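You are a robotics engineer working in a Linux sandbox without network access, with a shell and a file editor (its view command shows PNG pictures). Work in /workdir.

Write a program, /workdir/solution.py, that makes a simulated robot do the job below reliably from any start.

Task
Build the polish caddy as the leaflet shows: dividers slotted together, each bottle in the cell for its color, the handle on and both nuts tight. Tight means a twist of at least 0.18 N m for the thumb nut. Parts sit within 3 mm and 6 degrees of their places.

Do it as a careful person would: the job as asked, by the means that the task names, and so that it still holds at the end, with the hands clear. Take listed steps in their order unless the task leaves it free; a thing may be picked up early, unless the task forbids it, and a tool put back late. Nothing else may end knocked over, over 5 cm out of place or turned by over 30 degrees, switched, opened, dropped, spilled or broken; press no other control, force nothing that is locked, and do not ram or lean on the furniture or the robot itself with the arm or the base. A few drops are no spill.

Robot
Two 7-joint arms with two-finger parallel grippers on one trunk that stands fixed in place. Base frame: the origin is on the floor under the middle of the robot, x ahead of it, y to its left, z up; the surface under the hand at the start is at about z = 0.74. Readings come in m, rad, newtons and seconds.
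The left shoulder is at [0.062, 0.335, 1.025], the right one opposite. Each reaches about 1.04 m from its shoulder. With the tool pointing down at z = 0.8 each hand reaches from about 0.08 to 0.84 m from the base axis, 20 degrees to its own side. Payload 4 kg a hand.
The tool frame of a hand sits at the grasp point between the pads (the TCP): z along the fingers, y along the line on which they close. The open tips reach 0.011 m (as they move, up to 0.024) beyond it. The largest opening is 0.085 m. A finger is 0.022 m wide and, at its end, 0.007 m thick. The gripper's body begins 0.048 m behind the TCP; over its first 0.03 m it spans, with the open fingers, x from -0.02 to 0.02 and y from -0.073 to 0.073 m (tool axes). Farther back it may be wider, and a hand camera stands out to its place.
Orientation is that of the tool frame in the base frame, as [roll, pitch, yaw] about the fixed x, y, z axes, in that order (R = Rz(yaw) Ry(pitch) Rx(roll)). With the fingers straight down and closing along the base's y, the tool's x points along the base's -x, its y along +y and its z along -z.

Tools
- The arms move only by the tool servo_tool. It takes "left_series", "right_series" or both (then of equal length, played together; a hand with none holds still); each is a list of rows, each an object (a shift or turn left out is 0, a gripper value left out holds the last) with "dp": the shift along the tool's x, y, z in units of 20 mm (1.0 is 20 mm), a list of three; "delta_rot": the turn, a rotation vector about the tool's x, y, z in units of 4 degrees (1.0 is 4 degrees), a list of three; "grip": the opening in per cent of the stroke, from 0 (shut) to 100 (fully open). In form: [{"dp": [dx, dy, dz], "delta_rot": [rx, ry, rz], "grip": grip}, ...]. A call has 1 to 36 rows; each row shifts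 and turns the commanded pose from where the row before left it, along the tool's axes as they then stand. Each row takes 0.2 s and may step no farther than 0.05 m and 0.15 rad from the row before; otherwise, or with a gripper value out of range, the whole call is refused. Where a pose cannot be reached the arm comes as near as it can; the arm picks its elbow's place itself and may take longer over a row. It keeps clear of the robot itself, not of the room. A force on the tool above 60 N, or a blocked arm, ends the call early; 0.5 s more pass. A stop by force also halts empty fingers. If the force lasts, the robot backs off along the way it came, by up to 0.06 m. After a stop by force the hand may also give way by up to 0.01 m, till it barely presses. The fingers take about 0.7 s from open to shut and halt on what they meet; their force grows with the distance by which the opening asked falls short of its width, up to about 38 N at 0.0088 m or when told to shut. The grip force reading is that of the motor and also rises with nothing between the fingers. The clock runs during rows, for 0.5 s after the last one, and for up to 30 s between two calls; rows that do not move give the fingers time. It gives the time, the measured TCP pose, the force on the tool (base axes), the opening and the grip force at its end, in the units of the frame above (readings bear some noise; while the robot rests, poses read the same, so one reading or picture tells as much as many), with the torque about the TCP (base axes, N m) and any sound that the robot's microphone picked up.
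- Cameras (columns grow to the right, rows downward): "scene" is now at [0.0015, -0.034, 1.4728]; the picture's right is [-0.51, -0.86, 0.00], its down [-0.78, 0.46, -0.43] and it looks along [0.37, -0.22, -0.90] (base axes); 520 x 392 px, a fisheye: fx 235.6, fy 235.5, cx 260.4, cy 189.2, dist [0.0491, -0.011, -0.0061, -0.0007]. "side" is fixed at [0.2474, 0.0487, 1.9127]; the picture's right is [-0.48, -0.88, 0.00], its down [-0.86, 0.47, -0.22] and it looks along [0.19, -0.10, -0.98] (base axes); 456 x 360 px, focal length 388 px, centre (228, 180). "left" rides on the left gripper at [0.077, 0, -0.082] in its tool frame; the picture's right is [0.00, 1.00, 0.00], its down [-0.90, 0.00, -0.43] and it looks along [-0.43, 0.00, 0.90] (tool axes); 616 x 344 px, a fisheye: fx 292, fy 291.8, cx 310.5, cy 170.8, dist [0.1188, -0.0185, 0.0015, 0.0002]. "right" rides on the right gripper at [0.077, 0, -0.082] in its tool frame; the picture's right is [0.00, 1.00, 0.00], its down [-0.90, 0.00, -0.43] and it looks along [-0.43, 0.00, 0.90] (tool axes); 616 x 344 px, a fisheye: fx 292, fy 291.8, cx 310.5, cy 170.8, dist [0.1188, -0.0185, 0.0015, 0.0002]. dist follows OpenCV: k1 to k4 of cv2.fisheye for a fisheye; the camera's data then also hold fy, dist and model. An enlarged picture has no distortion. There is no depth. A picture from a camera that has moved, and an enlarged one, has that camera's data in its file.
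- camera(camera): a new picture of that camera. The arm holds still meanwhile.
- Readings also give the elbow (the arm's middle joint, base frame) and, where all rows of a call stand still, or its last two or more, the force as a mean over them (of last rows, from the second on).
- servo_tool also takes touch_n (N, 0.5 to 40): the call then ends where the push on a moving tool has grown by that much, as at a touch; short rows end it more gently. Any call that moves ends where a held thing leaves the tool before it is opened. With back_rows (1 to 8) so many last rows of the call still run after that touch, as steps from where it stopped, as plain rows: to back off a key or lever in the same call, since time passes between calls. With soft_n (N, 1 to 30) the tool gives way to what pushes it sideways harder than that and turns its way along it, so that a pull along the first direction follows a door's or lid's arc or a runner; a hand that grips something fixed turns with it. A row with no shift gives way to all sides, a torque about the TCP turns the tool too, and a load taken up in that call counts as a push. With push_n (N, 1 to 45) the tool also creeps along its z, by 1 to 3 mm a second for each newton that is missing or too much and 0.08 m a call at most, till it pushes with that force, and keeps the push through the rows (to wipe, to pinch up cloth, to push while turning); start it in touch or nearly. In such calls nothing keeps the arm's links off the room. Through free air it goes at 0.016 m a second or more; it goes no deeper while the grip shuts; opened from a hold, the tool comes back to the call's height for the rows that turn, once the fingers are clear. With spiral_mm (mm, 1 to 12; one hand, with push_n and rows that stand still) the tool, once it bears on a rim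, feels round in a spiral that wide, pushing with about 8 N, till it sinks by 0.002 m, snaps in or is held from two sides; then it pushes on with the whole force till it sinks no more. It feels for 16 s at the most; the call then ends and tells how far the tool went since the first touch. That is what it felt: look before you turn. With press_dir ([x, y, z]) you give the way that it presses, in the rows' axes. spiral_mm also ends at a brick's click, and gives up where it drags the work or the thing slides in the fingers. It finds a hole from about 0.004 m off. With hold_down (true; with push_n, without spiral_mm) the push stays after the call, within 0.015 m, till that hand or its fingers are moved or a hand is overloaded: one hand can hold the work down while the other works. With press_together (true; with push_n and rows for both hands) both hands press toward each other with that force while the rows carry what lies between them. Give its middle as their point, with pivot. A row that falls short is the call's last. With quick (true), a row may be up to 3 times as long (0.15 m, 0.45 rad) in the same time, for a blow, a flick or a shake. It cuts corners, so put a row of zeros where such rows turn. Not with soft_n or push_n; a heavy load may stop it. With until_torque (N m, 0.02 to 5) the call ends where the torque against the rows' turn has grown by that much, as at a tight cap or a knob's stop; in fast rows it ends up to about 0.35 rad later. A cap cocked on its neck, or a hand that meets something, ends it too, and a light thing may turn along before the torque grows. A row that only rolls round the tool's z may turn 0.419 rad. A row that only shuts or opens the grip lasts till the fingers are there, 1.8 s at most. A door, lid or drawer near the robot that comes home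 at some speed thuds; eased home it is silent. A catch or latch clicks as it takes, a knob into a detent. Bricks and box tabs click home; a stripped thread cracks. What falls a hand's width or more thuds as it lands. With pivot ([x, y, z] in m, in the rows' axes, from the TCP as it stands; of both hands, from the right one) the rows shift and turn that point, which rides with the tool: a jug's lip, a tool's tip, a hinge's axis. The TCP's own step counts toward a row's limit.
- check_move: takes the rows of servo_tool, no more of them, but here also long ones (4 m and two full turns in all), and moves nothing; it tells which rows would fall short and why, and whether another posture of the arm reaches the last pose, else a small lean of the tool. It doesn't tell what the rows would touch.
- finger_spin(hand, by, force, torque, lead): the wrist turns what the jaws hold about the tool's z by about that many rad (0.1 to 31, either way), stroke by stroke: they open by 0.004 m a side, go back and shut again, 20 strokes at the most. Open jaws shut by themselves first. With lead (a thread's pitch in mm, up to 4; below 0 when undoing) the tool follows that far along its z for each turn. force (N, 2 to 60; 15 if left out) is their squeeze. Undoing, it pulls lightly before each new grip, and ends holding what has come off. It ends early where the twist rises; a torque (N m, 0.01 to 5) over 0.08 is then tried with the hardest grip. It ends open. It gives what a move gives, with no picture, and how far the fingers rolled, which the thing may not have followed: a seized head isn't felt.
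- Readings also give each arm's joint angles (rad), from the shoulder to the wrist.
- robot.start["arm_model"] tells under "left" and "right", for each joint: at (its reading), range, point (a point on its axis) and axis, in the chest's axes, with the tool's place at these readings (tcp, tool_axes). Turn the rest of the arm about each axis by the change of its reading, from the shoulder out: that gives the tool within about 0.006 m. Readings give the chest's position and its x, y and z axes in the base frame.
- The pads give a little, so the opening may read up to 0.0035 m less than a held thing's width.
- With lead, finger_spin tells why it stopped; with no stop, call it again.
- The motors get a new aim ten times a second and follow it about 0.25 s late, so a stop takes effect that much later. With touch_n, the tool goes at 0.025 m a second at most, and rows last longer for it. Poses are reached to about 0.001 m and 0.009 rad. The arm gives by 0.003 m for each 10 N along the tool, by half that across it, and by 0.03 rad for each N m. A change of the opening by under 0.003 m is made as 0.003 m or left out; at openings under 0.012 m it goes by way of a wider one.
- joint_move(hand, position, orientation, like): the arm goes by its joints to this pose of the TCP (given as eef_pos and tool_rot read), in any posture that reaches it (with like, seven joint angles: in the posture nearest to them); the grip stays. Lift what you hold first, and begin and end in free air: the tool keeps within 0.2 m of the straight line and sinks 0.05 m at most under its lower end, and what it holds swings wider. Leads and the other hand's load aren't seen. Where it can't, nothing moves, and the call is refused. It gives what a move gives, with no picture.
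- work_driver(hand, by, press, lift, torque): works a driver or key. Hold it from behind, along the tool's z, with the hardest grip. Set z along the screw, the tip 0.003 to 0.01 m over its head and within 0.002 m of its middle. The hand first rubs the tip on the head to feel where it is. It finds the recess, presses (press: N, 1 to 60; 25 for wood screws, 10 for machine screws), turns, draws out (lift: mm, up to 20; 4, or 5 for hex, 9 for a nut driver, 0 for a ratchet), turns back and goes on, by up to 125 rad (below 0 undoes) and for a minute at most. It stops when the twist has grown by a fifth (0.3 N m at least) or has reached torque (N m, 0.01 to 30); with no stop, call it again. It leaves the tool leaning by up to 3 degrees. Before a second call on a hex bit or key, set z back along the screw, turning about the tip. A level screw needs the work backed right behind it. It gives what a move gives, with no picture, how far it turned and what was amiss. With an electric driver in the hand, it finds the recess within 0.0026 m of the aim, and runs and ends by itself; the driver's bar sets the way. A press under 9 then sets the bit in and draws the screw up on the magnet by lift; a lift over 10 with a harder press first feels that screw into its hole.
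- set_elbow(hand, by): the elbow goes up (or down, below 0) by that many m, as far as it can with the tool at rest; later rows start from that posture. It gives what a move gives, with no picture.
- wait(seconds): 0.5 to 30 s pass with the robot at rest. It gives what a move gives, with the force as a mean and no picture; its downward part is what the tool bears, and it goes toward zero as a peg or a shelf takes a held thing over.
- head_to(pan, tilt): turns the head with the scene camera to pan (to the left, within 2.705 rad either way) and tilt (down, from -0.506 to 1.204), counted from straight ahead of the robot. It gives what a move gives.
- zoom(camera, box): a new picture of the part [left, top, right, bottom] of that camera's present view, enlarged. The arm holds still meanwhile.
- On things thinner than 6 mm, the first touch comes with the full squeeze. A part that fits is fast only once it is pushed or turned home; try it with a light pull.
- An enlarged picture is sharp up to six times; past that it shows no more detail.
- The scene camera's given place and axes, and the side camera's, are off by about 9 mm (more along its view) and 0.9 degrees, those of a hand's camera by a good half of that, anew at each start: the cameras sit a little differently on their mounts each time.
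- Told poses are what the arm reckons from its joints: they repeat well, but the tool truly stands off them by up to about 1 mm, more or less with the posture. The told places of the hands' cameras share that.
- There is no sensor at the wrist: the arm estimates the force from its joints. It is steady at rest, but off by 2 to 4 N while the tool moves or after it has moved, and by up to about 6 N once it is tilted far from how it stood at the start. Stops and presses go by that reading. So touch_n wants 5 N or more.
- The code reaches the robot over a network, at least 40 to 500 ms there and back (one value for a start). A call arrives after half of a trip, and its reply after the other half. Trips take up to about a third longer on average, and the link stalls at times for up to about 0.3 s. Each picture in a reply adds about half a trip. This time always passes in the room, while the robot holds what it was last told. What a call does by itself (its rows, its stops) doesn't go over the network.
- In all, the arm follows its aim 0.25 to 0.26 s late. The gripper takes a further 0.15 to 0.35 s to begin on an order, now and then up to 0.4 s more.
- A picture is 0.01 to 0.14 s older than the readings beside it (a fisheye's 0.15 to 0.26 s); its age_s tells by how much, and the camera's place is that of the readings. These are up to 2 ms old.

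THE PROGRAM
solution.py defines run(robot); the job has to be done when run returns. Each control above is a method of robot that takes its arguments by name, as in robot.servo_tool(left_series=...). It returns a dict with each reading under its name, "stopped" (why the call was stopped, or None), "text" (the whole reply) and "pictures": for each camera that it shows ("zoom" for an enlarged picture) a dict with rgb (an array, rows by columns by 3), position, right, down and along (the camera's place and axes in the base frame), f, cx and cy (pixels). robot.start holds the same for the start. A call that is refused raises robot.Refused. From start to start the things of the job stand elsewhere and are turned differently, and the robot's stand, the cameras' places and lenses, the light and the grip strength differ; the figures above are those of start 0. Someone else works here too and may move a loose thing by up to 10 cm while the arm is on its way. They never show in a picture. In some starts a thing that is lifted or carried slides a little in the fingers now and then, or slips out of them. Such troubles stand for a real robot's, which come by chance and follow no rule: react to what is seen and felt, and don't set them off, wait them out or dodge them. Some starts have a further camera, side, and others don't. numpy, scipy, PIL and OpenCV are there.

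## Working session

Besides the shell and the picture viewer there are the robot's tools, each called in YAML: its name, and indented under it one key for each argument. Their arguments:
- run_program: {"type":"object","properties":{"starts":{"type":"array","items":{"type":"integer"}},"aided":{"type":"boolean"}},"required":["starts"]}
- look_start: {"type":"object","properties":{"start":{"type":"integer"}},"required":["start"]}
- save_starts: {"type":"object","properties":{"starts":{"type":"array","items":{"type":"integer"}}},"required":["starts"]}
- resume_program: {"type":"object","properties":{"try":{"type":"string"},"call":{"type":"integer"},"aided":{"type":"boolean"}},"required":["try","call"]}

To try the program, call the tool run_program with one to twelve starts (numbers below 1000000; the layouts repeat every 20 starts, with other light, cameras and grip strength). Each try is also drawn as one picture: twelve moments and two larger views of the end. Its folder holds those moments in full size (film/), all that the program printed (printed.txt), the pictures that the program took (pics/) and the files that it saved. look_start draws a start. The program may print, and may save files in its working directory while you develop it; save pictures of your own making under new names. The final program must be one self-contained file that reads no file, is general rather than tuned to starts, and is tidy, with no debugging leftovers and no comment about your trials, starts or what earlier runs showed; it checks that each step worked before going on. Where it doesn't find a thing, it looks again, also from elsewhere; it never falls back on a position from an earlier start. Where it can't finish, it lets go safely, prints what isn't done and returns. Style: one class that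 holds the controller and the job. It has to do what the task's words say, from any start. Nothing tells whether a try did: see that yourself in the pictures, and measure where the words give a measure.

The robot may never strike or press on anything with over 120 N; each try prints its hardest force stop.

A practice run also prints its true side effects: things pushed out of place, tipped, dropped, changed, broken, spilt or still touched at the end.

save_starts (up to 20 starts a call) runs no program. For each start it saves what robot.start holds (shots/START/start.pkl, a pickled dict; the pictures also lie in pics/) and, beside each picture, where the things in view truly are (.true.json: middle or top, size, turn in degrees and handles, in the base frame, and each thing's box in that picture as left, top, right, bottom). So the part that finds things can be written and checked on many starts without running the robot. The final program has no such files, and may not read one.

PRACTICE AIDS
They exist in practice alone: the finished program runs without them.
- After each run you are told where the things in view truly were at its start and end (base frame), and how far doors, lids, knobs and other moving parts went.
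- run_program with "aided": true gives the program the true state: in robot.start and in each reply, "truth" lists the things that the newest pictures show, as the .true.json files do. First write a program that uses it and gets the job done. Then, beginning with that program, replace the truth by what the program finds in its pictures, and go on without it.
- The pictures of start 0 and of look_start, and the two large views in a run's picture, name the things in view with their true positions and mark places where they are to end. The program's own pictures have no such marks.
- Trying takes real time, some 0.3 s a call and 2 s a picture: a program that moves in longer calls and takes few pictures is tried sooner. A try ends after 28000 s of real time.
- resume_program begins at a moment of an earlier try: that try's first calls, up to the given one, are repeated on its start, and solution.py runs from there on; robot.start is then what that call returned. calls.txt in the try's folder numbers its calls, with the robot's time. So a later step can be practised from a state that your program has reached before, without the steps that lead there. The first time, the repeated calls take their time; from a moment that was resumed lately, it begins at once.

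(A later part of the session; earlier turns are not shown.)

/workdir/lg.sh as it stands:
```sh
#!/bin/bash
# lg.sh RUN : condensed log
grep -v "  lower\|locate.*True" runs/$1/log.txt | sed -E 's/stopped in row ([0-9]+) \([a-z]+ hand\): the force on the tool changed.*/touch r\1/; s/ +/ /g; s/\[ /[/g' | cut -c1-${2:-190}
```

```bash
cd /workdir; cat src/h_job.py src/z_run.py dev.py
```

```text
    # ---- Carrying parts ----

    def holding(self, hand):
        """Tells whether a hand still has its part, and forgets one that is gone."""
        grip = self.held.get(hand)
        if grip and abs(self.state[hand + "_width"] - grip.part.width) > min(0.5 * grip.part.width, 3.5 * MM):
            del self.held[hand]
        return hand in self.held

    def withdraw(self, hand):
        """Opens the fingers a little and rises clear."""
        self.held.pop(hand, None)
        self.grip(hand, self.state[hand + "_width"] + 9 * MM)
        self.move(hand, self.within_reach(hand, lifted(self.tool(hand), 0.06)), 0.012)

    def pick(self, part, plan):
        """Takes a part, looking at it on the way down; tells whether the hand has it."""
        hand, carrier, planned = plan.hand, part.on or part, part.pose

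        def tool(height):
            return lifted(part.pose @ plan.take @ plan.grasp, height)

        self.grip(hand, part.opening)
        if not self.travel(hand, tool(0.08)):
            return False
        for height, reach in ((0.04, 10 * MM), (0, 4 * MM)):
            view = self.portrait(hand, carrier, 0.03)
            view.play = play(0.5, 0.05)
            if not self.confirm([view], carrier, reach) or np.abs(part.pose - planned)[:3, 3].max() > 0.012:
                return False
            if self.lower(hand, tool(height)) > 2 * MM:
                self.move(hand, lifted(self.tool(hand), 0.05))
                return False
        self.grip(hand, 0)
        self.held[hand] = Record(part=part, grasp=plan.grasp, hold=np.linalg.inv(plan.grasp))
        if not self.holding(hand):
            self.withdraw(hand)
            return False
        part.on = None
        self.move(hand, lifted(self.tool(hand), 0.03), 0.006)
        return self.holding(hand)

    def lower(self, hand, goal):
        """Goes down to a pose until something is felt; gives the height that is left."""
        for _ in range(3):
            before = self.tool(hand)[2, 3]
            if self.move(hand, goal, 0.005, touch_n=7) or before - self.tool(hand)[2, 3] < 1.5 * MM:
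                break
        return self.tool(hand)[2, 3] - goal[2, 3]

    def gauge(self, hand, part, reach):
        """Fits a part and the base to pictures from all three cameras; gives the base's pose as this hand sees it."""
        hull = corners(part.pieces)
        points = np.vstack([place(part.pose, hull), place(self.base.pose @ part.goal, hull)])
        views = [self.look(name, points, 0.045 if name == hand else 0.07) for name in sorted(self.mounts, key=hand.__eq__)]
        views[-1].play = play(0.05, 0.01)
        base = Record(pieces=self.base.pieces, pose=self.base.pose, play=play((5, 5, 1), (0.2, 0.2, 2)))
        if self.holding(hand):
            pivot, give = self.tool(hand) @ pose((0, 0, 0.013)), play((5, 0.7, 5), (1 if part.kind == "divider" else 3, 8, 0.5))
        else:
            pivot, give = part.pose, play((2, 2, 4), 2)
        offset = np.linalg.inv(pivot) @ part.pose
        body = Record(pieces=moved(part.pieces, offset), pose=pivot, play=give)
        self.fit(views, [base, body], [thing for thing in self.others(part) if thing is not self.base],
                 np.geomspace(reach, 0.8 * MM, 5))
        if base.match < 0.4 or body.match < 0.3 or body.seen < 15:
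            return None
        self.note(self.base, flat(base.pose))
        part.pose = body.pose @ offset
        if hand in self.held:
            self.held[hand].hold = np.linalg.inv(self.tool(hand)) @ part.pose
        return base.pose

    def insert(self, hand, part, goal):
        """Lines the held part up over its goal on the base and lets it down; tells whether it went in."""
        def tool(height):
            return lifted(base @ goal, height) @ np.linalg.inv(self.held[hand].hold)

        def ease(height):
            """Down in short steps, each of which takes out what the last one missed."""
            steps = [height + step for step in (5 * MM, 2.5 * MM, 0)]
            return all(self.holding(hand) and self.lower(hand, tool(step)) < 1.5 * MM for step in steps)

        base = self.base.pose
        for height, reach in ((part.depth + 0.009, 12 * MM), (part.depth + 0.0015, 3 * MM)):
            if (base := self.gauge(hand, part, reach)) is None or not ease(height):
                return False
        if part.kind == "divider":
            self.lower(hand, tool(part.depth - 4 * MM))
            if (base := self.gauge(hand, part, 3 * MM)) is None:
                return False
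            if np.abs(between(base @ goal, part.pose)[3:]).max() > 1.2 * DEG or part.pose[2, 3] > (base @ goal)[2, 3] + part.depth - 2 * MM:
                return False
        return self.holding(hand) and self.lower(hand, tool(part.landing - 4 * MM)) < 5.2 * MM

    def seat(self, part, plan):
        """Takes the held part to its place on the base and leaves it there."""
        hand, goal = plan.hand, part.goal @ plan.put
        for _ in range(3):
            hover = lifted(self.base.pose @ goal, part.depth + 0.04) @ np.linalg.inv(self.held[hand].hold)
            if np.linalg.norm((hover - self.tool(hand))[:2, 3]) > 0.02:
                self.travel(hand, hover)
            else:
                self.move(hand, lifted(self.tool(hand), hover[2, 3] - self.tool(hand)[2, 3]), 0.01)
            if not self.holding(hand):
                return
            if self.insert(hand, part, goal):
                part.on, part.offset = self.base, goal
                self.note(self.base, self.base.pose)
                tight = part.kind != "nut" or self.screw(hand, part)
                self.withdraw(hand)
                part.done = self.sits(hand, part) and tight
                return
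            if not self.holding(hand):
                return

    def sits(self, hand, part):
        """Looks whether a part is in its place, and notes where it is."""
        base = self.gauge(hand, part, 5 * MM)
        if base is None:
            part.on = None
            return False
        part.offset = np.linalg.inv(base) @ part.pose
        self.note(self.base, self.base.pose)
        miss = between(part.goal, part.offset)
        tilt = np.arccos(min(part.offset[2, 2], 1))
        return np.hypot(*miss[:2]) < 3.5 * MM and miss[2] < 2 * MM and tilt < 3 * DEG

    def set_down(self, hand, frame):
        """Stands the held part on the table or its carrier."""
        grip = self.held[hand]
        self.travel(hand, lifted(frame, 0.03) @ np.linalg.inv(grip.hold))
        self.lower(hand, lifted(frame, -0.006) @ np.linalg.inv(grip.hold))
        self.withdraw(hand)
        self.note(grip.part, frame)

    # ---- Tightening a nut ----

    def screw(self, hand, part):
        """Runs the held nut down its stud stroke by stroke; tells whether it came tight."""
        hold = self.held.pop(hand).grasp
        maps, height, angle = self.terrain(part, MARGINS[1:2]), part.landing, 0.0

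        def tool(turn, rise):
            return self.base.pose @ part.offset @ pose((0, 0, rise), (0, 0, turn)) @ hold

        def arc(start, end, step, sink):
            shares = np.linspace(0, 1, int(abs(end - start) / step) + 2)[1:]
            return [tool(start + (end - start) * share, max(height - sink * share, 0)) for share in shares]

        def room(way):
            turns = way * np.arange(0, 56, 5) * DEG
            return list(takewhile(lambda turn: self.effort(hand, tool(turn, 0), maps, part.width + 8 * MM) < np.inf, turns))[-1]

        first, last = room(1), room(-1)
        for stroke in range(120):
            sink = THREAD * (angle - last) / (2 * np.pi)
            free = self.follow(hand, arc(angle, last, 0.14 if height > 1.5 * MM else 0.04, sink), until_torque=0.3)
            angle = wrap(attitude(self.tool(hand))[0] - attitude(tool(0, 0))[0])
            height -= sink
            if not free and height < 2 * MM:
                return True
            self.grip(hand, part.width + 8 * MM)
            self.follow(hand, arc(angle, first, 0.14, 0))
            angle = first
            if stroke % 6 == 1:
                part.pose = lifted(self.base.pose @ part.offset, max(height, 0))
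                if (base := self.gauge(hand, part, 3 * MM)) is None:
                    return False
                self.seen_height = (part.pose - base @ part.offset)[2, 3], height
            self.grip(hand, 0)
            if height < -2 * MM:
                break
        return False

    # ---- The job ----

    def install(self, part):
        for _ in range(8):
            self.refresh(part.on or part)
            plan = self.plan(part)
            if not (self.holding(plan.hand) or self.pick(part, plan)):
                continue
            if plan.stop is None:
                self.seat(part, plan)
            else:
                self.set_down(plan.hand, plan.stop @ plan.put)
            if part.done:
                return
        raise RuntimeError(f"the {part.name} does not go into its place")

    def build(self):
        try:
            self.survey()
            for part in self.parts:
                self.install(part)
        except (RuntimeError, self.robot.Refused) as trouble:
            print(f"Stopped: {trouble}. Not done: {', '.join(part.name for part in self.parts if not part.done)}.")
        for hand in HANDS:
            self.rest(hand)


def run(robot):
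    CaddyBuilder(robot).build()

import pickle, time, traceback
LOG=open('log.txt','a'); np.set_printoptions(precision=2,suppress=True,linewidth=220)
def log(*a): print(*a,file=LOG,flush=True)
def mm(v): v=np.array(v,float); return np.r_[v[:3]/MM,v[3:]/DEG].round(2)
def where(f): return f'({f[0,3]*1e3:.1f},{f[1,3]*1e3:.1f},{(f[2,3]-TABLE)*1e3:.1f},{bearing(f[:3,0])/DEG:.1f})'
class Dev(CaddyBuilder):
    n=0; calls=0; last=None; pics=0
    def call(self,control,**a):
        r=super().call(control,**a); self.calls+=1
        h='left' if 'left_series' in a else 'right'
        if r.get('stopped') or r.get('sound') or 'until_torque' in a:
            log(f'     #{self.calls} t{r["time_s"]:.0f} {h} z{(r[h+"_eef_pos"][2]-TABLE)*1e3:.1f} hd{attitude(self.tool(h))[0]/DEG:.0f} w{r[h+"_width"]*1e3:.1f} F{r[h+"_ft_force"]} T{r[h+"_ft_torque"]}',str(r.get('stopped'))[:150],r.get('sound') or '')
        if r.get('truth'): self.truth=r['truth']
        return r
    def shot(self,tag,views,things,raw=False):
        ims=[]
        for v in views:
            im=np.ascontiguousarray(v.rgb[:,:,::-1]).copy()
            for t in things:
                for p in t.pieces:
                    uv,d=self.pixels(v,place(t.pose,p.points))
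                    if d.min()>0.01 and np.abs(uv).max()<5e3: cv2.polylines(im,[np.round(cv2.convexHull(uv.astype(np.float32))*16).astype(np.int32)],True,(0,255,0),1,cv2.LINE_AA,4)
            ims.append(cv2.resize(im,(520,520),interpolation=cv2.INTER_AREA))
        self.n+=1; cv2.imwrite(f'{self.n:03d}_{tag}.jpg',np.hstack(ims)); return self.n
    def fit(self,views,things,scenery,reaches,mounts=()):
        before=[Record(**{k:x for k,x in vars(v).items() if k not in('tints','likenesses','ground')}) for v in views],[Record(**vars(t)) for t in things],[Record(pieces=t.pieces,pose=t.pose,name=t.name) for t in scenery],reaches
        r=super().fit(views,things,scenery,reaches,mounts); self.last=views,things,before; return r
    def dump(self,n): pickle.dump(self.last[2],open(f'{n:03d}.pkl','wb'))
    def gauge(self,hand,part,reach):
        p0=part.pose; r=super().gauge(hand,part,reach); views,(base,body),before=self.last
        n=self.shot('gauge_'+part.name.replace(' ','_'),views,[base,body]); self.dump(n)
        g=min((base.pose@part.goal@s for s in part.symmetries),key=lambda f:-f[:3,0]@part.pose[:3,0])
        log(f'  [{n}] #{self.calls} gauge {"ok" if r is not None else "FAIL"} base {base.match:.2f}/{base.seen:.0f} {mm(between(before[1][0].pose,base.pose))[[0,1,2,5]]} body {body.match:.2f}/{body.seen:.0f} {mm(between(before[1][1].pose,body.pose))} rel {mm(between(g,part.pose))}')
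        return r
    def confirm(self,views,thing,reach):
        p0=thing.pose; r=super().confirm(views,thing,reach); t=self.last[1][0]
        if len(views)==1 or not r:
            n=self.shot('confirm_'+thing.name.replace(' ','_'),self.last[0],[t]); self.dump(n)
            log(f'  [{n}] #{self.calls} confirm {thing.name} {r} {t.match:.2f}/{t.seen:.0f} moved {mm(between(p0,thing.pose))[[0,1,5]]}')
        return r
    def locate(self,views,thing):
        r=super().locate(views,thing); log('  locate',thing.name,r,where(thing.pose) if r else ''); return r
    def calibrate(self):
        m=dict(self.mounts); r=super().calibrate(); log('calibrate',r is not None,where(self.base.pose),*[mm(between(m[k],self.mounts[k])) for k in m]); return r
    def lettering(self,view,frame):
        r=super().lettering(view,frame)
        if r is not None: log(f'  lettering {view.name} {bearing(frame[:3,0])/DEG:.0f} {r:.3f}')
        return r
    def survey(self):
        super().survey(); log('SURVEY',self.state['time_s'],where(self.base.pose),where(self.rack.pose))
    def overview(self):
        self.views=super().overview(); return self.views
    def refresh(self,wanted):
        super().refresh(wanted); self.shot('over',self.views,list(self.things.values()))
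    def plan(self,part):
        p=super().plan(part); log(f'PLAN #{self.calls} t{self.state["time_s"]:.0f} {part.name} at {where(part.pose)} {p.hand} lean {np.linalg.norm(attitude(p.grasp)[1])/DEG:.0f} effort {p.effort:.1f}','' if p.stop is None else 'stop '+where(p.stop)); return p
    def pick(self,part,plan):
        r=super().pick(part,plan); log(f'  #{self.calls} pick',r,self.state[plan.hand+'_width']); return r
    def travel(self,hand,goal):
        r=super().travel(hand,goal); e=mm(between(goal,self.tool(hand)))
        if not r or np.abs(e[:3]).max()>3 or np.abs(e[3:]).max()>1.5: log('  TRAVEL',hand,r,e,np.degrees(self.state[hand+'_joint angles']).round())
        return r
    def lower(self,hand,goal):
        r=super().lower(hand,goal)
        if hand in self.held and VERBOSE: log('      lower',mm(between(goal,self.tool(hand))))
        return r
    def insert(self,hand,part,goal):
        r=super().insert(hand,part,goal); log(f'  #{self.calls} insert',r,f'height {(part.pose-self.base.pose@goal)[2,3]*1e3:.1f}'); return r
    def sits(self,hand,part):
        r=super().sits(hand,part); log('  sits',r); return r
    def screw(self,hand,part):
        r=super().screw(hand,part); log('  screw',r); return r
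VERBOSE=True
def run(robot):
    c=Dev(robot); t0=time.time()
    try: c.build()
    except Exception: log(traceback.format_exc()); print(traceback.format_exc()[-400:])
    log('END',c.state['time_s'],c.calls,time.time()-t0,[p.name for p in c.parts if not p.done])
```

```bash
cd /workdir; ls runs | tail -8; ./lg.sh 017_start0 170 | head -90
```

```text
016_start15
016_start16
016_start17
016_start18
016_start19
017_start0
017_start1
017_start2
 [1] #36 confirm base True 0.89/394 moved [0.58 5. 0.04]
calibrate True (364.7,-80.5,-0.0,89.5) [-2.02 3.52 -8. 0.25 -0.46 0.4 ] [2.11 2.39 2.12 -0.1 0.05 -0.15] [4.35 5.57 7.94 0.05 -0.35 -1.01]
 lettering right 89 0.132
SURVEY 79.4 (364.7,-80.5,-0.0,89.5) (561.5,219.9,0.0,-84.4)
PLAN #48 t79 long divider at (610.5,224.0,8.0,-84.7) left lean 0 effort 2.8 
 [3] #52 confirm rack True 0.66/186 moved [-0.63 3.16 0.84]
 [4] #55 confirm rack True 0.85/157 moved [0.5 0.13 -0.66]
 #58 pick True 0.0029
 [5] #65 gauge ok base 0.89/932 [-0.22 0.13 0.1 -0.15] body 0.94/275 [-0.1 -0.02 -2.3 -0.47 -0.46 -0.07] rel [-0.88 -0.1 66.42 -0.5 0.4 -0.02]
 [6] #72 gauge ok base 0.89/1006 [-0.14 0.13 0.02 -0.02] body 0.94/269 [-0.08 -0.02 0.91 0.33 0.37 0.02] rel [-0.7 1.11 31.96 0.71 -0.07 -0.07]
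 [7] #80 gauge ok base 0.88/989 [0.21 0.08 -0.17 0.08] body 0.92/257 [-0.03 0.03 -0.45 -0.4 -0.72 -0.05] rel [-0.25 -0.59 20.98 -0.7 0.74 -0.04]
 #81 t159 left z56.7 hd-91 w2.9 F[-0.2, 0.4, 1.3] T[0.08, -0.08, 0.06] touch r5
 #82 t161 left z56.7 hd-91 w2.9 F[0.1, 0.6, 1.5] T[0.05, -0.06, 0.04] touch r2
 #82 insert False height 1.6
 [8] #87 gauge ok base 0.90/970 [-0.18 -0.16 0.24 -0.03] body 0.95/231 [0.14 0.01 -0.45 0.25 -0.09 -0.02] rel [-0.37 -0.34 63.8 0.39 0.16 0.13]
 [9] #94 gauge ok base 0.89/1015 [-0.16 -0.05 0.07 -0.01] body 0.94/273 [-0.07 -0.02 0.56 0.17 -0.2 0.04] rel [0.12 0.27 32.08 0.43 -0.15 0.05]
 [10] #102 gauge ok base 0.88/1013 [0.14 -0.1 0.19 0.08] body 0.88/260 [0.02 0.02 -0.29 -0.41 -0.7 -0.07] rel [0.43 -0.2 20.56 -0.58 0.56 -0.09]
 #103 t185 left z56.4 hd-91 w2.9 F[0.4, -1.6, 2.6] T[0.31, -0.04, 0.05] touch r5
 #104 t187 left z56.4 hd-91 w2.9 F[0.0, -1.1, 1.2] T[0.2, -0.09, 0.02] touch r2
 #104 insert False height 1.6
 [11] #109 gauge ok base 0.91/981 [0.01 0.21 0.11 -0.09] body 0.95/228 [0.1 -0.03 -0.21 0.28 0.18 0.04] rel [-0.65 -0.04 63.26 0.34 -0.44 0.14]
 [12] #116 gauge ok base 0.89/1019 [0.12 -0.05 0.17 0.01] body 0.92/272 [-0.1 -0. 0.41 0.16 -0.14 0.04] rel [0.06 0.87 33.25 0.08 0.21 -0.42]
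 [13] #124 gauge ok base 0.89/1016 [0.08 -0.02 0.16 0.05] body 0.90/267 [0.05 0.03 -0.24 -0.28 -0.28 -0.1 ] rel [0.36 0.13 20.99 -0.17 0.49 0.14]
 #125 t212 left z56.6 hd-91 w2.9 F[0.2, -1.4, 1.6] T[0.38, -0.12, 0.15] touch r5
 #126 t213 left z56.7 hd-91 w2.9 F[-0.2, -1.1, 0.8] T[0.31, -0.08, 0.06] touch r2
 #126 insert False height 1.9
PLAN #134 t223 long divider at (350.6,436.7,366.4,107.2) left lean 0 effort 1.3 
 [15] #140 gauge ok base 0.91/938 [-0.34 -0.22 0.3 -0.1 ] body 0.93/275 [0.29 0.05 -0.85 -0.25 -0.64 0.03] rel [-0.63 0.44 65.7 -0.12 0.61 0.08]
 [16] #147 gauge ok base 0.91/1028 [0.15 0.2 0.25 0.02] body 0.91/274 [-0.23 -0.11 0.9 0.47 0.48 0.07] rel [-0.33 0.17 31.56 0.29 -0.37 -0.5 ]
 [17] #155 gauge ok base 0.89/1020 [0.12 0.16 0.32 0.07] body 0.87/263 [0. 0.04 -0.22 -0.35 -0.76 -0.07] rel [-0.71 0.16 20.95 -0.07 0.85 0.12]
 #156 t260 left z56.2 hd-91 w2.9 F[-0.4, -0.1, 1.0] T[0.13, -0.03, 0.07] touch r5
 #157 t261 left z56.2 hd-91 w2.9 F[0.7, -0.4, 0.1] T[0.17, 0.08, 0.06] touch r2
 #157 insert True height 1.6
 [18] #163 gauge ok base 0.90/1146 [0.01 -0.22 0.4 -0.14] body 0.60/327 [-0.18 0.63 0.9 -1.65 0.78 -0.13] rel [-0.19 0.38 0.5 -1.54 0.69 0. ]
 sits True
PLAN #171 t278 short divider 1 at (569.8,162.6,8.0,-84.1) left lean 0 effort 4.7 
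 [20] #175 confirm rack True 0.57/213 moved [0.86 0.37 0.14]
 [21] #178 confirm rack True 0.52/182 moved [-0.28 0.11 -0.36]
 #181 pick True 0.0029
 [22] #188 gauge ok base 0.81/1058 [-0.44 0.75 -0. -0.18] body 0.80/226 [-0.77 0.06 -0.76 -0.21 -0.11 -0.03] rel [0.57 -0.19 65.35 -0.34 0.23 0.04]
 [23] #195 gauge ok base 0.78/1111 [0.08 0.05 0.14 -0.01] body 0.72/209 [0.44 0.1 0.46 0.05 -0.12 -0.07] rel [0.3 0.22 32.58 0.25 0.21 0.06]
 [24] #203 gauge ok base 0.77/1075 [-0.18 0.05 0.46 0.01] body 0.69/184 [-0.41 0.04 -0.5 0.13 0.09 -0.04] rel [-0.71 -0.28 20.43 -0.19 0.26 0.15]
 #204 t334 left z57.1 hd-1 w2.9 F[0.2, -0.8, 0.3] T[0.25, 0.0, -0.05] touch r5
 #205 t335 left z57.3 hd-1 w2.9 F[0.7, -0.4, 1.3] T[0.19, -0.01, -0.1] touch r1
 #205 insert True height 1.1
 [25] #211 gauge ok base 0.73/1225 [0.2 -0.02 -0.15 0.01] body 0.50/191 [-0.28 -0.15 -2.08 0.21 -0.35 -0.5 ] rel [-0.3 -0.35 -1.92 0.21 -0.28 -0.51]
 sits True
PLAN #219 t350 short divider 2 at (558.0,278.6,8.0,-84.0) left lean 0 effort 4.7 
 [27] #223 confirm rack True 0.81/311 moved [0.67 -0.42 -0.05]
 [28] #226 confirm rack True 0.82/262 moved [0.41 -0.27 -0.04]
 #229 pick True 0.0029
 TRAVEL left True [71.36 -135.05 -10.1 -0.2 -0.05 28.15] [175. -63. 94. 99. 64. 82. -63.]
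 [29] #236 gauge ok base 0.84/1068 [-0.84 1.41 -0.46 0.01] body 0.93/164 [-0.91 0.01 -0.94 -0.25 -0.46 -0.04] rel [69.24 127.3 75.26 -0.37 0.46 -28.11]
 #237 insert False height 74.2
 TRAVEL left True [69.39 -131.8 -9.69 -1.11 0.15 25.99] [175. -64. 93. 100. 65. 82. -67.]
 [30] #244 gauge ok base 0.84/1056 [-0.07 0.08 -0.57 0.02] body 0.94/163 [-0.02 0.03 -0.1 0.11 0.17 -0.01] rel [67.29 123.08 75.43 -0.86 -0.31 -26.12]
 #245 insert False height 74.7
 TRAVEL left True [71.21 -130.11 -10.83 -1.48 0.29 24.63] [175. -63. 94. 100. 65. 81. -67.]
 [31] #251 gauge ok base 0.85/1046 [0.13 -0.02 -0.34 -0.03] body 0.92/161 [-0.01 0.03 0.2 0.06 -0.06 -0.02] rel [69.21 121.53 75.9 -1.29 -0.3 -24.59]
 #252 insert False height 75.5
PLAN #260 t412 short divider 2 at (338.7,483.3,330.4,107.0) left lean 0 effort 3.2 
 [33] #266 gauge ok base 0.84/1141 [-0.4 0.28 0.54 -0.02] body 0.81/224 [-0.01 0.07 0.05 -0.03 0.32 -0.11] rel [1.48 -0.17 64.42 -0.08 -0.13 0.24]
 [34] #273 gauge ok base 0.77/1068 [-0.02 0.37 0.18 0.02] body 0.82/214 [0.48 0.06 -0.11 0.03 -0.36 -0.05] rel [0.97 -0.44 33.77 0.01 0.4 -0.13]
 [35] #281 gauge ok base 0.76/1069 [0.01 -0.18 0.37 0.08] body 0.77/189 [0.1 0.12 -0.2 0.27 0.15 0.09] rel [-0.37 0.26 19.51 0.25 -0.21 -0.24]
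 #282 t449 left z56.9 hd-1 w2.9 F[1.5, -1.7, 0.5] T[0.29, 0.21, -0.06] touch r5
 #283 t450 left z56.9 hd-1 w2.9 F[0.1, -1.5, 0.2] T[0.33, -0.02, -0.05] touch r1
 #283 insert True height 1.0
 [36] #289 gauge ok base 0.78/1231 [-0.18 -0.14 -0.02 -0.08] body 0.47/195 [-0.21 -0.71 -1.9 0.18 -0.19 -0.41] rel [-0.3 -0.54 -1.89 0.23 -0.12 -0.33]
 sits True
 TRAVEL left True [-4.25 -0.68 -1.87 -0.2 0.12 0.01] [70. -25. 102. 91. -8. 92. -75.]
PLAN #297 t466 short divider 3 at (519.8,157.5,8.0,-84.0) left lean 0 effort 4.6 
 [38] #301 confirm rack True 0.72/213 moved [1.42 0.11 -0.01]
 [39] #304 confirm rack True 0.77/174 moved [-0.32 -0.29 -0.14]
 #307 pick True 0.0029
 TRAVEL left True [69.18 -96.9 -8.8 0.09 0.03 33.66] [175. -65. 92. 100. 66. 84. -60.]
 [40] #314 gauge ok base 0.83/1009 [0.1 1.32 -0.58 -0.01] body 0.94/173 [-1.31 0.06 -0.12 -0.3 -0.33 -0.07] rel [65.8 87.15 73.59 -0.12 0.32 -33.57]
 #315 insert False height 72.6
 TRAVEL left True [68.1 -94.54 -9.32 -0.76 0.32 31.56] [175. -66. 91. 100. 67. 85. -63.]
 [41] #322 gauge ok base 0.84/987 [-0.02 -0.15 -0.63 -0. ] body 0.95/170 [-0.05 0.02 -0.07 -0.06 0.12 0.01] rel [65.28 84.78 75.05 -0.67 -0.3 -31.57]
 #323 insert False height 74.3
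 TRAVEL left True [67.58 -92.77 -10.65 -1.32 0.48 29.56] [175. -66. 91. 100. 67. 84. -64.]
 [42] #330 gauge ok base 0.84/992 [-0.05 0.09 -0.4 -0.01] body 0.94/170 [-0.05 -0.02 0.04 0.15 0.14 0.01] rel [65.26 83.13 76.02 -1.09 -0.54 -29.57]
 #331 insert False height 75.3
PLAN #339 t529 short divider 3 at (338.7,482.5,330.0,106.8) left lean 0 effort 3.2 
 [44] #345 gauge ok base 0.76/1110 [-0.54 0.49 0.39 0.03] body 0.79/234 [0.28 0.05 -0.15 0.45 0.19 -0.01] rel [0.68 0.77 63.84 0.58 -0.05 0.2 ]
 [45] #352 gauge ok base 0.74/1040 [0.42 0.18 0.26 -0.02] body 0.77/216 [0.13 0.13 -0.3 -0.11 -0.24 -0.02] rel [0.31 -0.61 33.82 -0.06 -0.22 0.25]
 [46] #360 gauge ok base 0.74/1013 [-0.13 -0.06 0.23 0. ] body 0.75/190 [-0.01 0.02 -0.06 0.24 0.01 0.01] rel [0.83 -0.2 20.72 0.15 -0.23 -0.28]
 #361 t566 left z57.6 hd-1 w2.9 F[0.2, -0.7, 1.0] T[0.11, 0.12, 0.0] touch r5
 #362 t568 left z57.6 hd-1 w2.9 F[0.4, -0.2, 1.0] T[0.14, 0.1, 0.04] touch r2
 #362 insert True height 1.3
```

```bash
cd /workdir; ./lg.sh 017_start0 200 | tail -50; ls runs/017_start0 | head -20; ls runs/017_start0/film
```

```text
 [106] #773 confirm yellow bottle True 0.73/191 moved [0.07 0.15 0.29]
 #776 pick True 0.0166
 [107] #783 gauge ok base 0.86/788 [0.35 1.13 -0.25 0.03] body 0.76/167 [-0.62 -0.07 1.16 0.66 1.68 -0. ] rel [2.58 0.55 77.71 0.56 -1.64 0.22]
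 [108] #790 gauge ok base 0.85/831 [-0.06 0.32 -0.33 0. ] body 0.75/199 [0.61 0.03 -1.01 0.39 -0.44 -0. ] rel [0.12 0.9 48.4 0.38 0.39 0.33]
 #794 t1225 right z91.4 hd44 w16.6 F[1.4, -0.1, 1.8] T[-0.07, 0.14, -0.1] touch r9
 #795 t1226 right z91.5 hd44 w16.6 F[1.5, 0.5, 1.2] T[0.03, 0.21, -0.2] touch r1
 #795 insert True height 0.4
 [109] #801 gauge ok base 0.80/1019 [-1.49 0.01 -0.39 -0.1 ] body 0.73/212 [-0.04 0.25 0.33 0.7 -0.42 -0.12] rel [1.05 1.32 0.72 0.69 -0.41 -0.02]
 sits True
PLAN #808 t1241 green bottle at (393.6,-373.5,-0.0,-30.4) right lean 0 effort 4.5 
 [111] #812 confirm green bottle True 0.64/190 moved [-1.21 -0.89 -0.45]
 [112] #815 confirm green bottle True 0.62/192 moved [0.06 0.32 0.12]
 #818 pick True 0.0166
 [113] #825 gauge ok base 0.87/827 [0.22 1.35 -0.3 -0.06] body 0.79/172 [-1. -0.19 0.38 -0.59 1.14 0.01] rel [1.83 -1.28 77.79 -0.56 -1.08 0.22]
 [114] #832 gauge ok base 0.85/922 [0.16 0.14 -0.56 -0.01] body 0.75/202 [0.05 0.06 -0.1 0.13 0.19 0. ] rel [0.63 -0.2 47.65 -0.03 -0.32 0.33]
 #836 t1291 right z91.1 hd44 w16.6 F[1.6, 0.5, 0.0] T[-0.03, 0.22, 0.03] touch r9
 #837 t1292 right z91.1 hd45 w16.6 F[2.8, 0.5, -0.3] T[-0.02, 0.38, -0.02] touch r1
 #837 insert True height -0.2
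 [115] #843 gauge ok base 0.86/1052 [-0.38 -0.06 -0.39 -0.06] body 0.63/210 [-0.14 -0.02 -0.52 0.41 -0.89 -0.1 ] rel [0.08 0.36 -0.17 0.33 -0.86 -0.04]
 sits True
PLAN #850 t1307 teal bottle at (457.3,-414.4,-0.0,-22.0) right lean 0 effort 3.3 
 [117] #854 confirm teal bottle True 0.66/188 moved [-0.18 -0.03 -0.42]
 [118] #857 confirm teal bottle True 0.63/190 moved [-0.06 0.22 0.5 ]
 #860 pick True 0.0166
 [119] #867 gauge ok base 0.87/773 [-0.13 0.9 -0.24 -0.06] body 0.76/196 [0.18 -0.2 -0.11 0.17 0.96 0.01] rel [2.98 -0.1 78.72 0.4 -1.02 -0.18]
 [120] #874 gauge ok base 0.84/843 [-0.38 0.27 -0.22 0.01] body 0.67/208 [-0.16 -0.06 0.25 -0.03 0.1 0. ] rel [-0.23 0.62 47.06 0.12 0.09 -0.08]
 #878 t1356 right z91.4 hd44 w16.6 F[1.0, -0.8, -0.4] T[0.16, 0.18, -0.03] touch r9
 #879 t1358 right z91.5 hd45 w16.6 F[0.6, -2.4, -0.4] T[0.42, 0.09, -0.06] touch r1
 #879 insert True height 0.4
 [121] #885 gauge ok base 0.81/1069 [0.14 -0.09 -0.36 -0.11] body 0.61/234 [-0.23 0.21 0.42 0.39 -0.61 0.06] rel [-0.45 0.33 0.63 0.3 -0.55 0.16]
 sits True
PLAN #892 t1372 handle at (595.2,-99.9,8.0,89.9) right lean 0 effort 2.8 
 [123] #896 confirm handle's stand True 0.70/528 moved [-0.37 0.68 0.03]
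 [124] #899 confirm handle's stand True 0.73/529 moved [0.05 0.06 -0.04]
 #902 pick True 0.0176
 [125] #909 gauge ok base 0.83/739 [-0.17 0.73 -0.11 -0.14] body 0.91/665 [0.15 -0.3 1.41 -0.14 0.08 0.13] rel [0.4 -1.98 55.9 -0.22 -0.11 0.05]
 [126] #916 gauge ok base 0.88/716 [-0.27 -0.25 -0.3 0.04] body 0.88/712 [0.13 -0.01 0.06 0.02 -0. -0.04] rel [0.44 -0.46 26.32 -0.21 -0.04 0.05]
 #920 t1421 right z148.0 hd90 w17.6 F[0.1, 0.5, -3.2] T[0.18, 0.0, -0.01] touch r5
 #921 t1422 right z147.8 hd90 w17.6 F[0.3, 1.3, -3.9] T[0.05, 0.05, -0.06] touch r1
 #921 insert True height -0.7
 [127] #927 gauge ok base 0.88/703 [-0.1 0.39 -0.42 -0. ] body 0.86/671 [0.3 1.41 -1.13 0.15 -0.12 0.08] rel [0.41 1.04 -0.72 0.1 -0.04 0.08]
 sits True
PLAN #934 t1438 nut 1 at (422.2,183.6,-0.0,-1.8) right lean 15 effort 4.6 
 [129] #939 confirm nut 1 True 0.47/148 moved [-0.14 -1.23 0.55]
 [130] #942 confirm nut 1 True 0.50/144 moved [0.38 0.01 0.38]
 #945 pick True 0.0263
 [131] #952 gauge ok base 0.87/552 [-1.37 1.49 0.26 -0.3 ] body 0.69/70 [-0.34 -0.09 0.66 0.21 -4.71 0. ] rel [-0.22 -0.52 52.13 -0.02 4.82 0.24]
 [132] #959 gauge ok base 0.89/498 [0.22 -0.3 0.27 0.04] body 0.70/54 [0.74 0.13 -0.39 -0.63 -1.23 0. ] rel [0.76 -0.4 22.34 -0.95 0.92 0.29]
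 #963 insert True height 7.4
END 1496.8 965 1379.7983059883118 ['nut 1', 'nut 2']
001.pkl
001_confirm_base.jpg
002_over.jpg
003.pkl
003_confirm_rack.jpg
004.pkl
004_confirm_rack.jpg
005.pkl
005_gauge_long_divider.jpg
006.pkl
006_gauge_long_divider.jpg
007.pkl
007_gauge_long_divider.jpg
008.pkl
008_gauge_long_divider.jpg
009.pkl
009_gauge_long_divider.jpg
010.pkl
010_gauge_long_divider.jpg
011.pkl
00_0s.png
01_56s.png
02_111s.png
03_173s.png
04_237s.png
05_367s.png
06_507s.png
07_745s.png
08_873s.png
09_1077s.png
10_1259s.png
11_1497s.png
```

```bash
cd /workdir; ls runs/017_start0/*.png runs/017_start0/*.txt; cat runs/017_start0/printed.txt | head -20; ls runs/*.png 2>/dev/null | tail -3
```

```text
runs/017_start0/calls.txt
runs/017_start0/film.png
runs/017_start0/log.txt
runs/017_start0/printed.txt
Stopped: row 1 steps farther than a row can; nothing moved. Not done: nut 1, nut 2.
```

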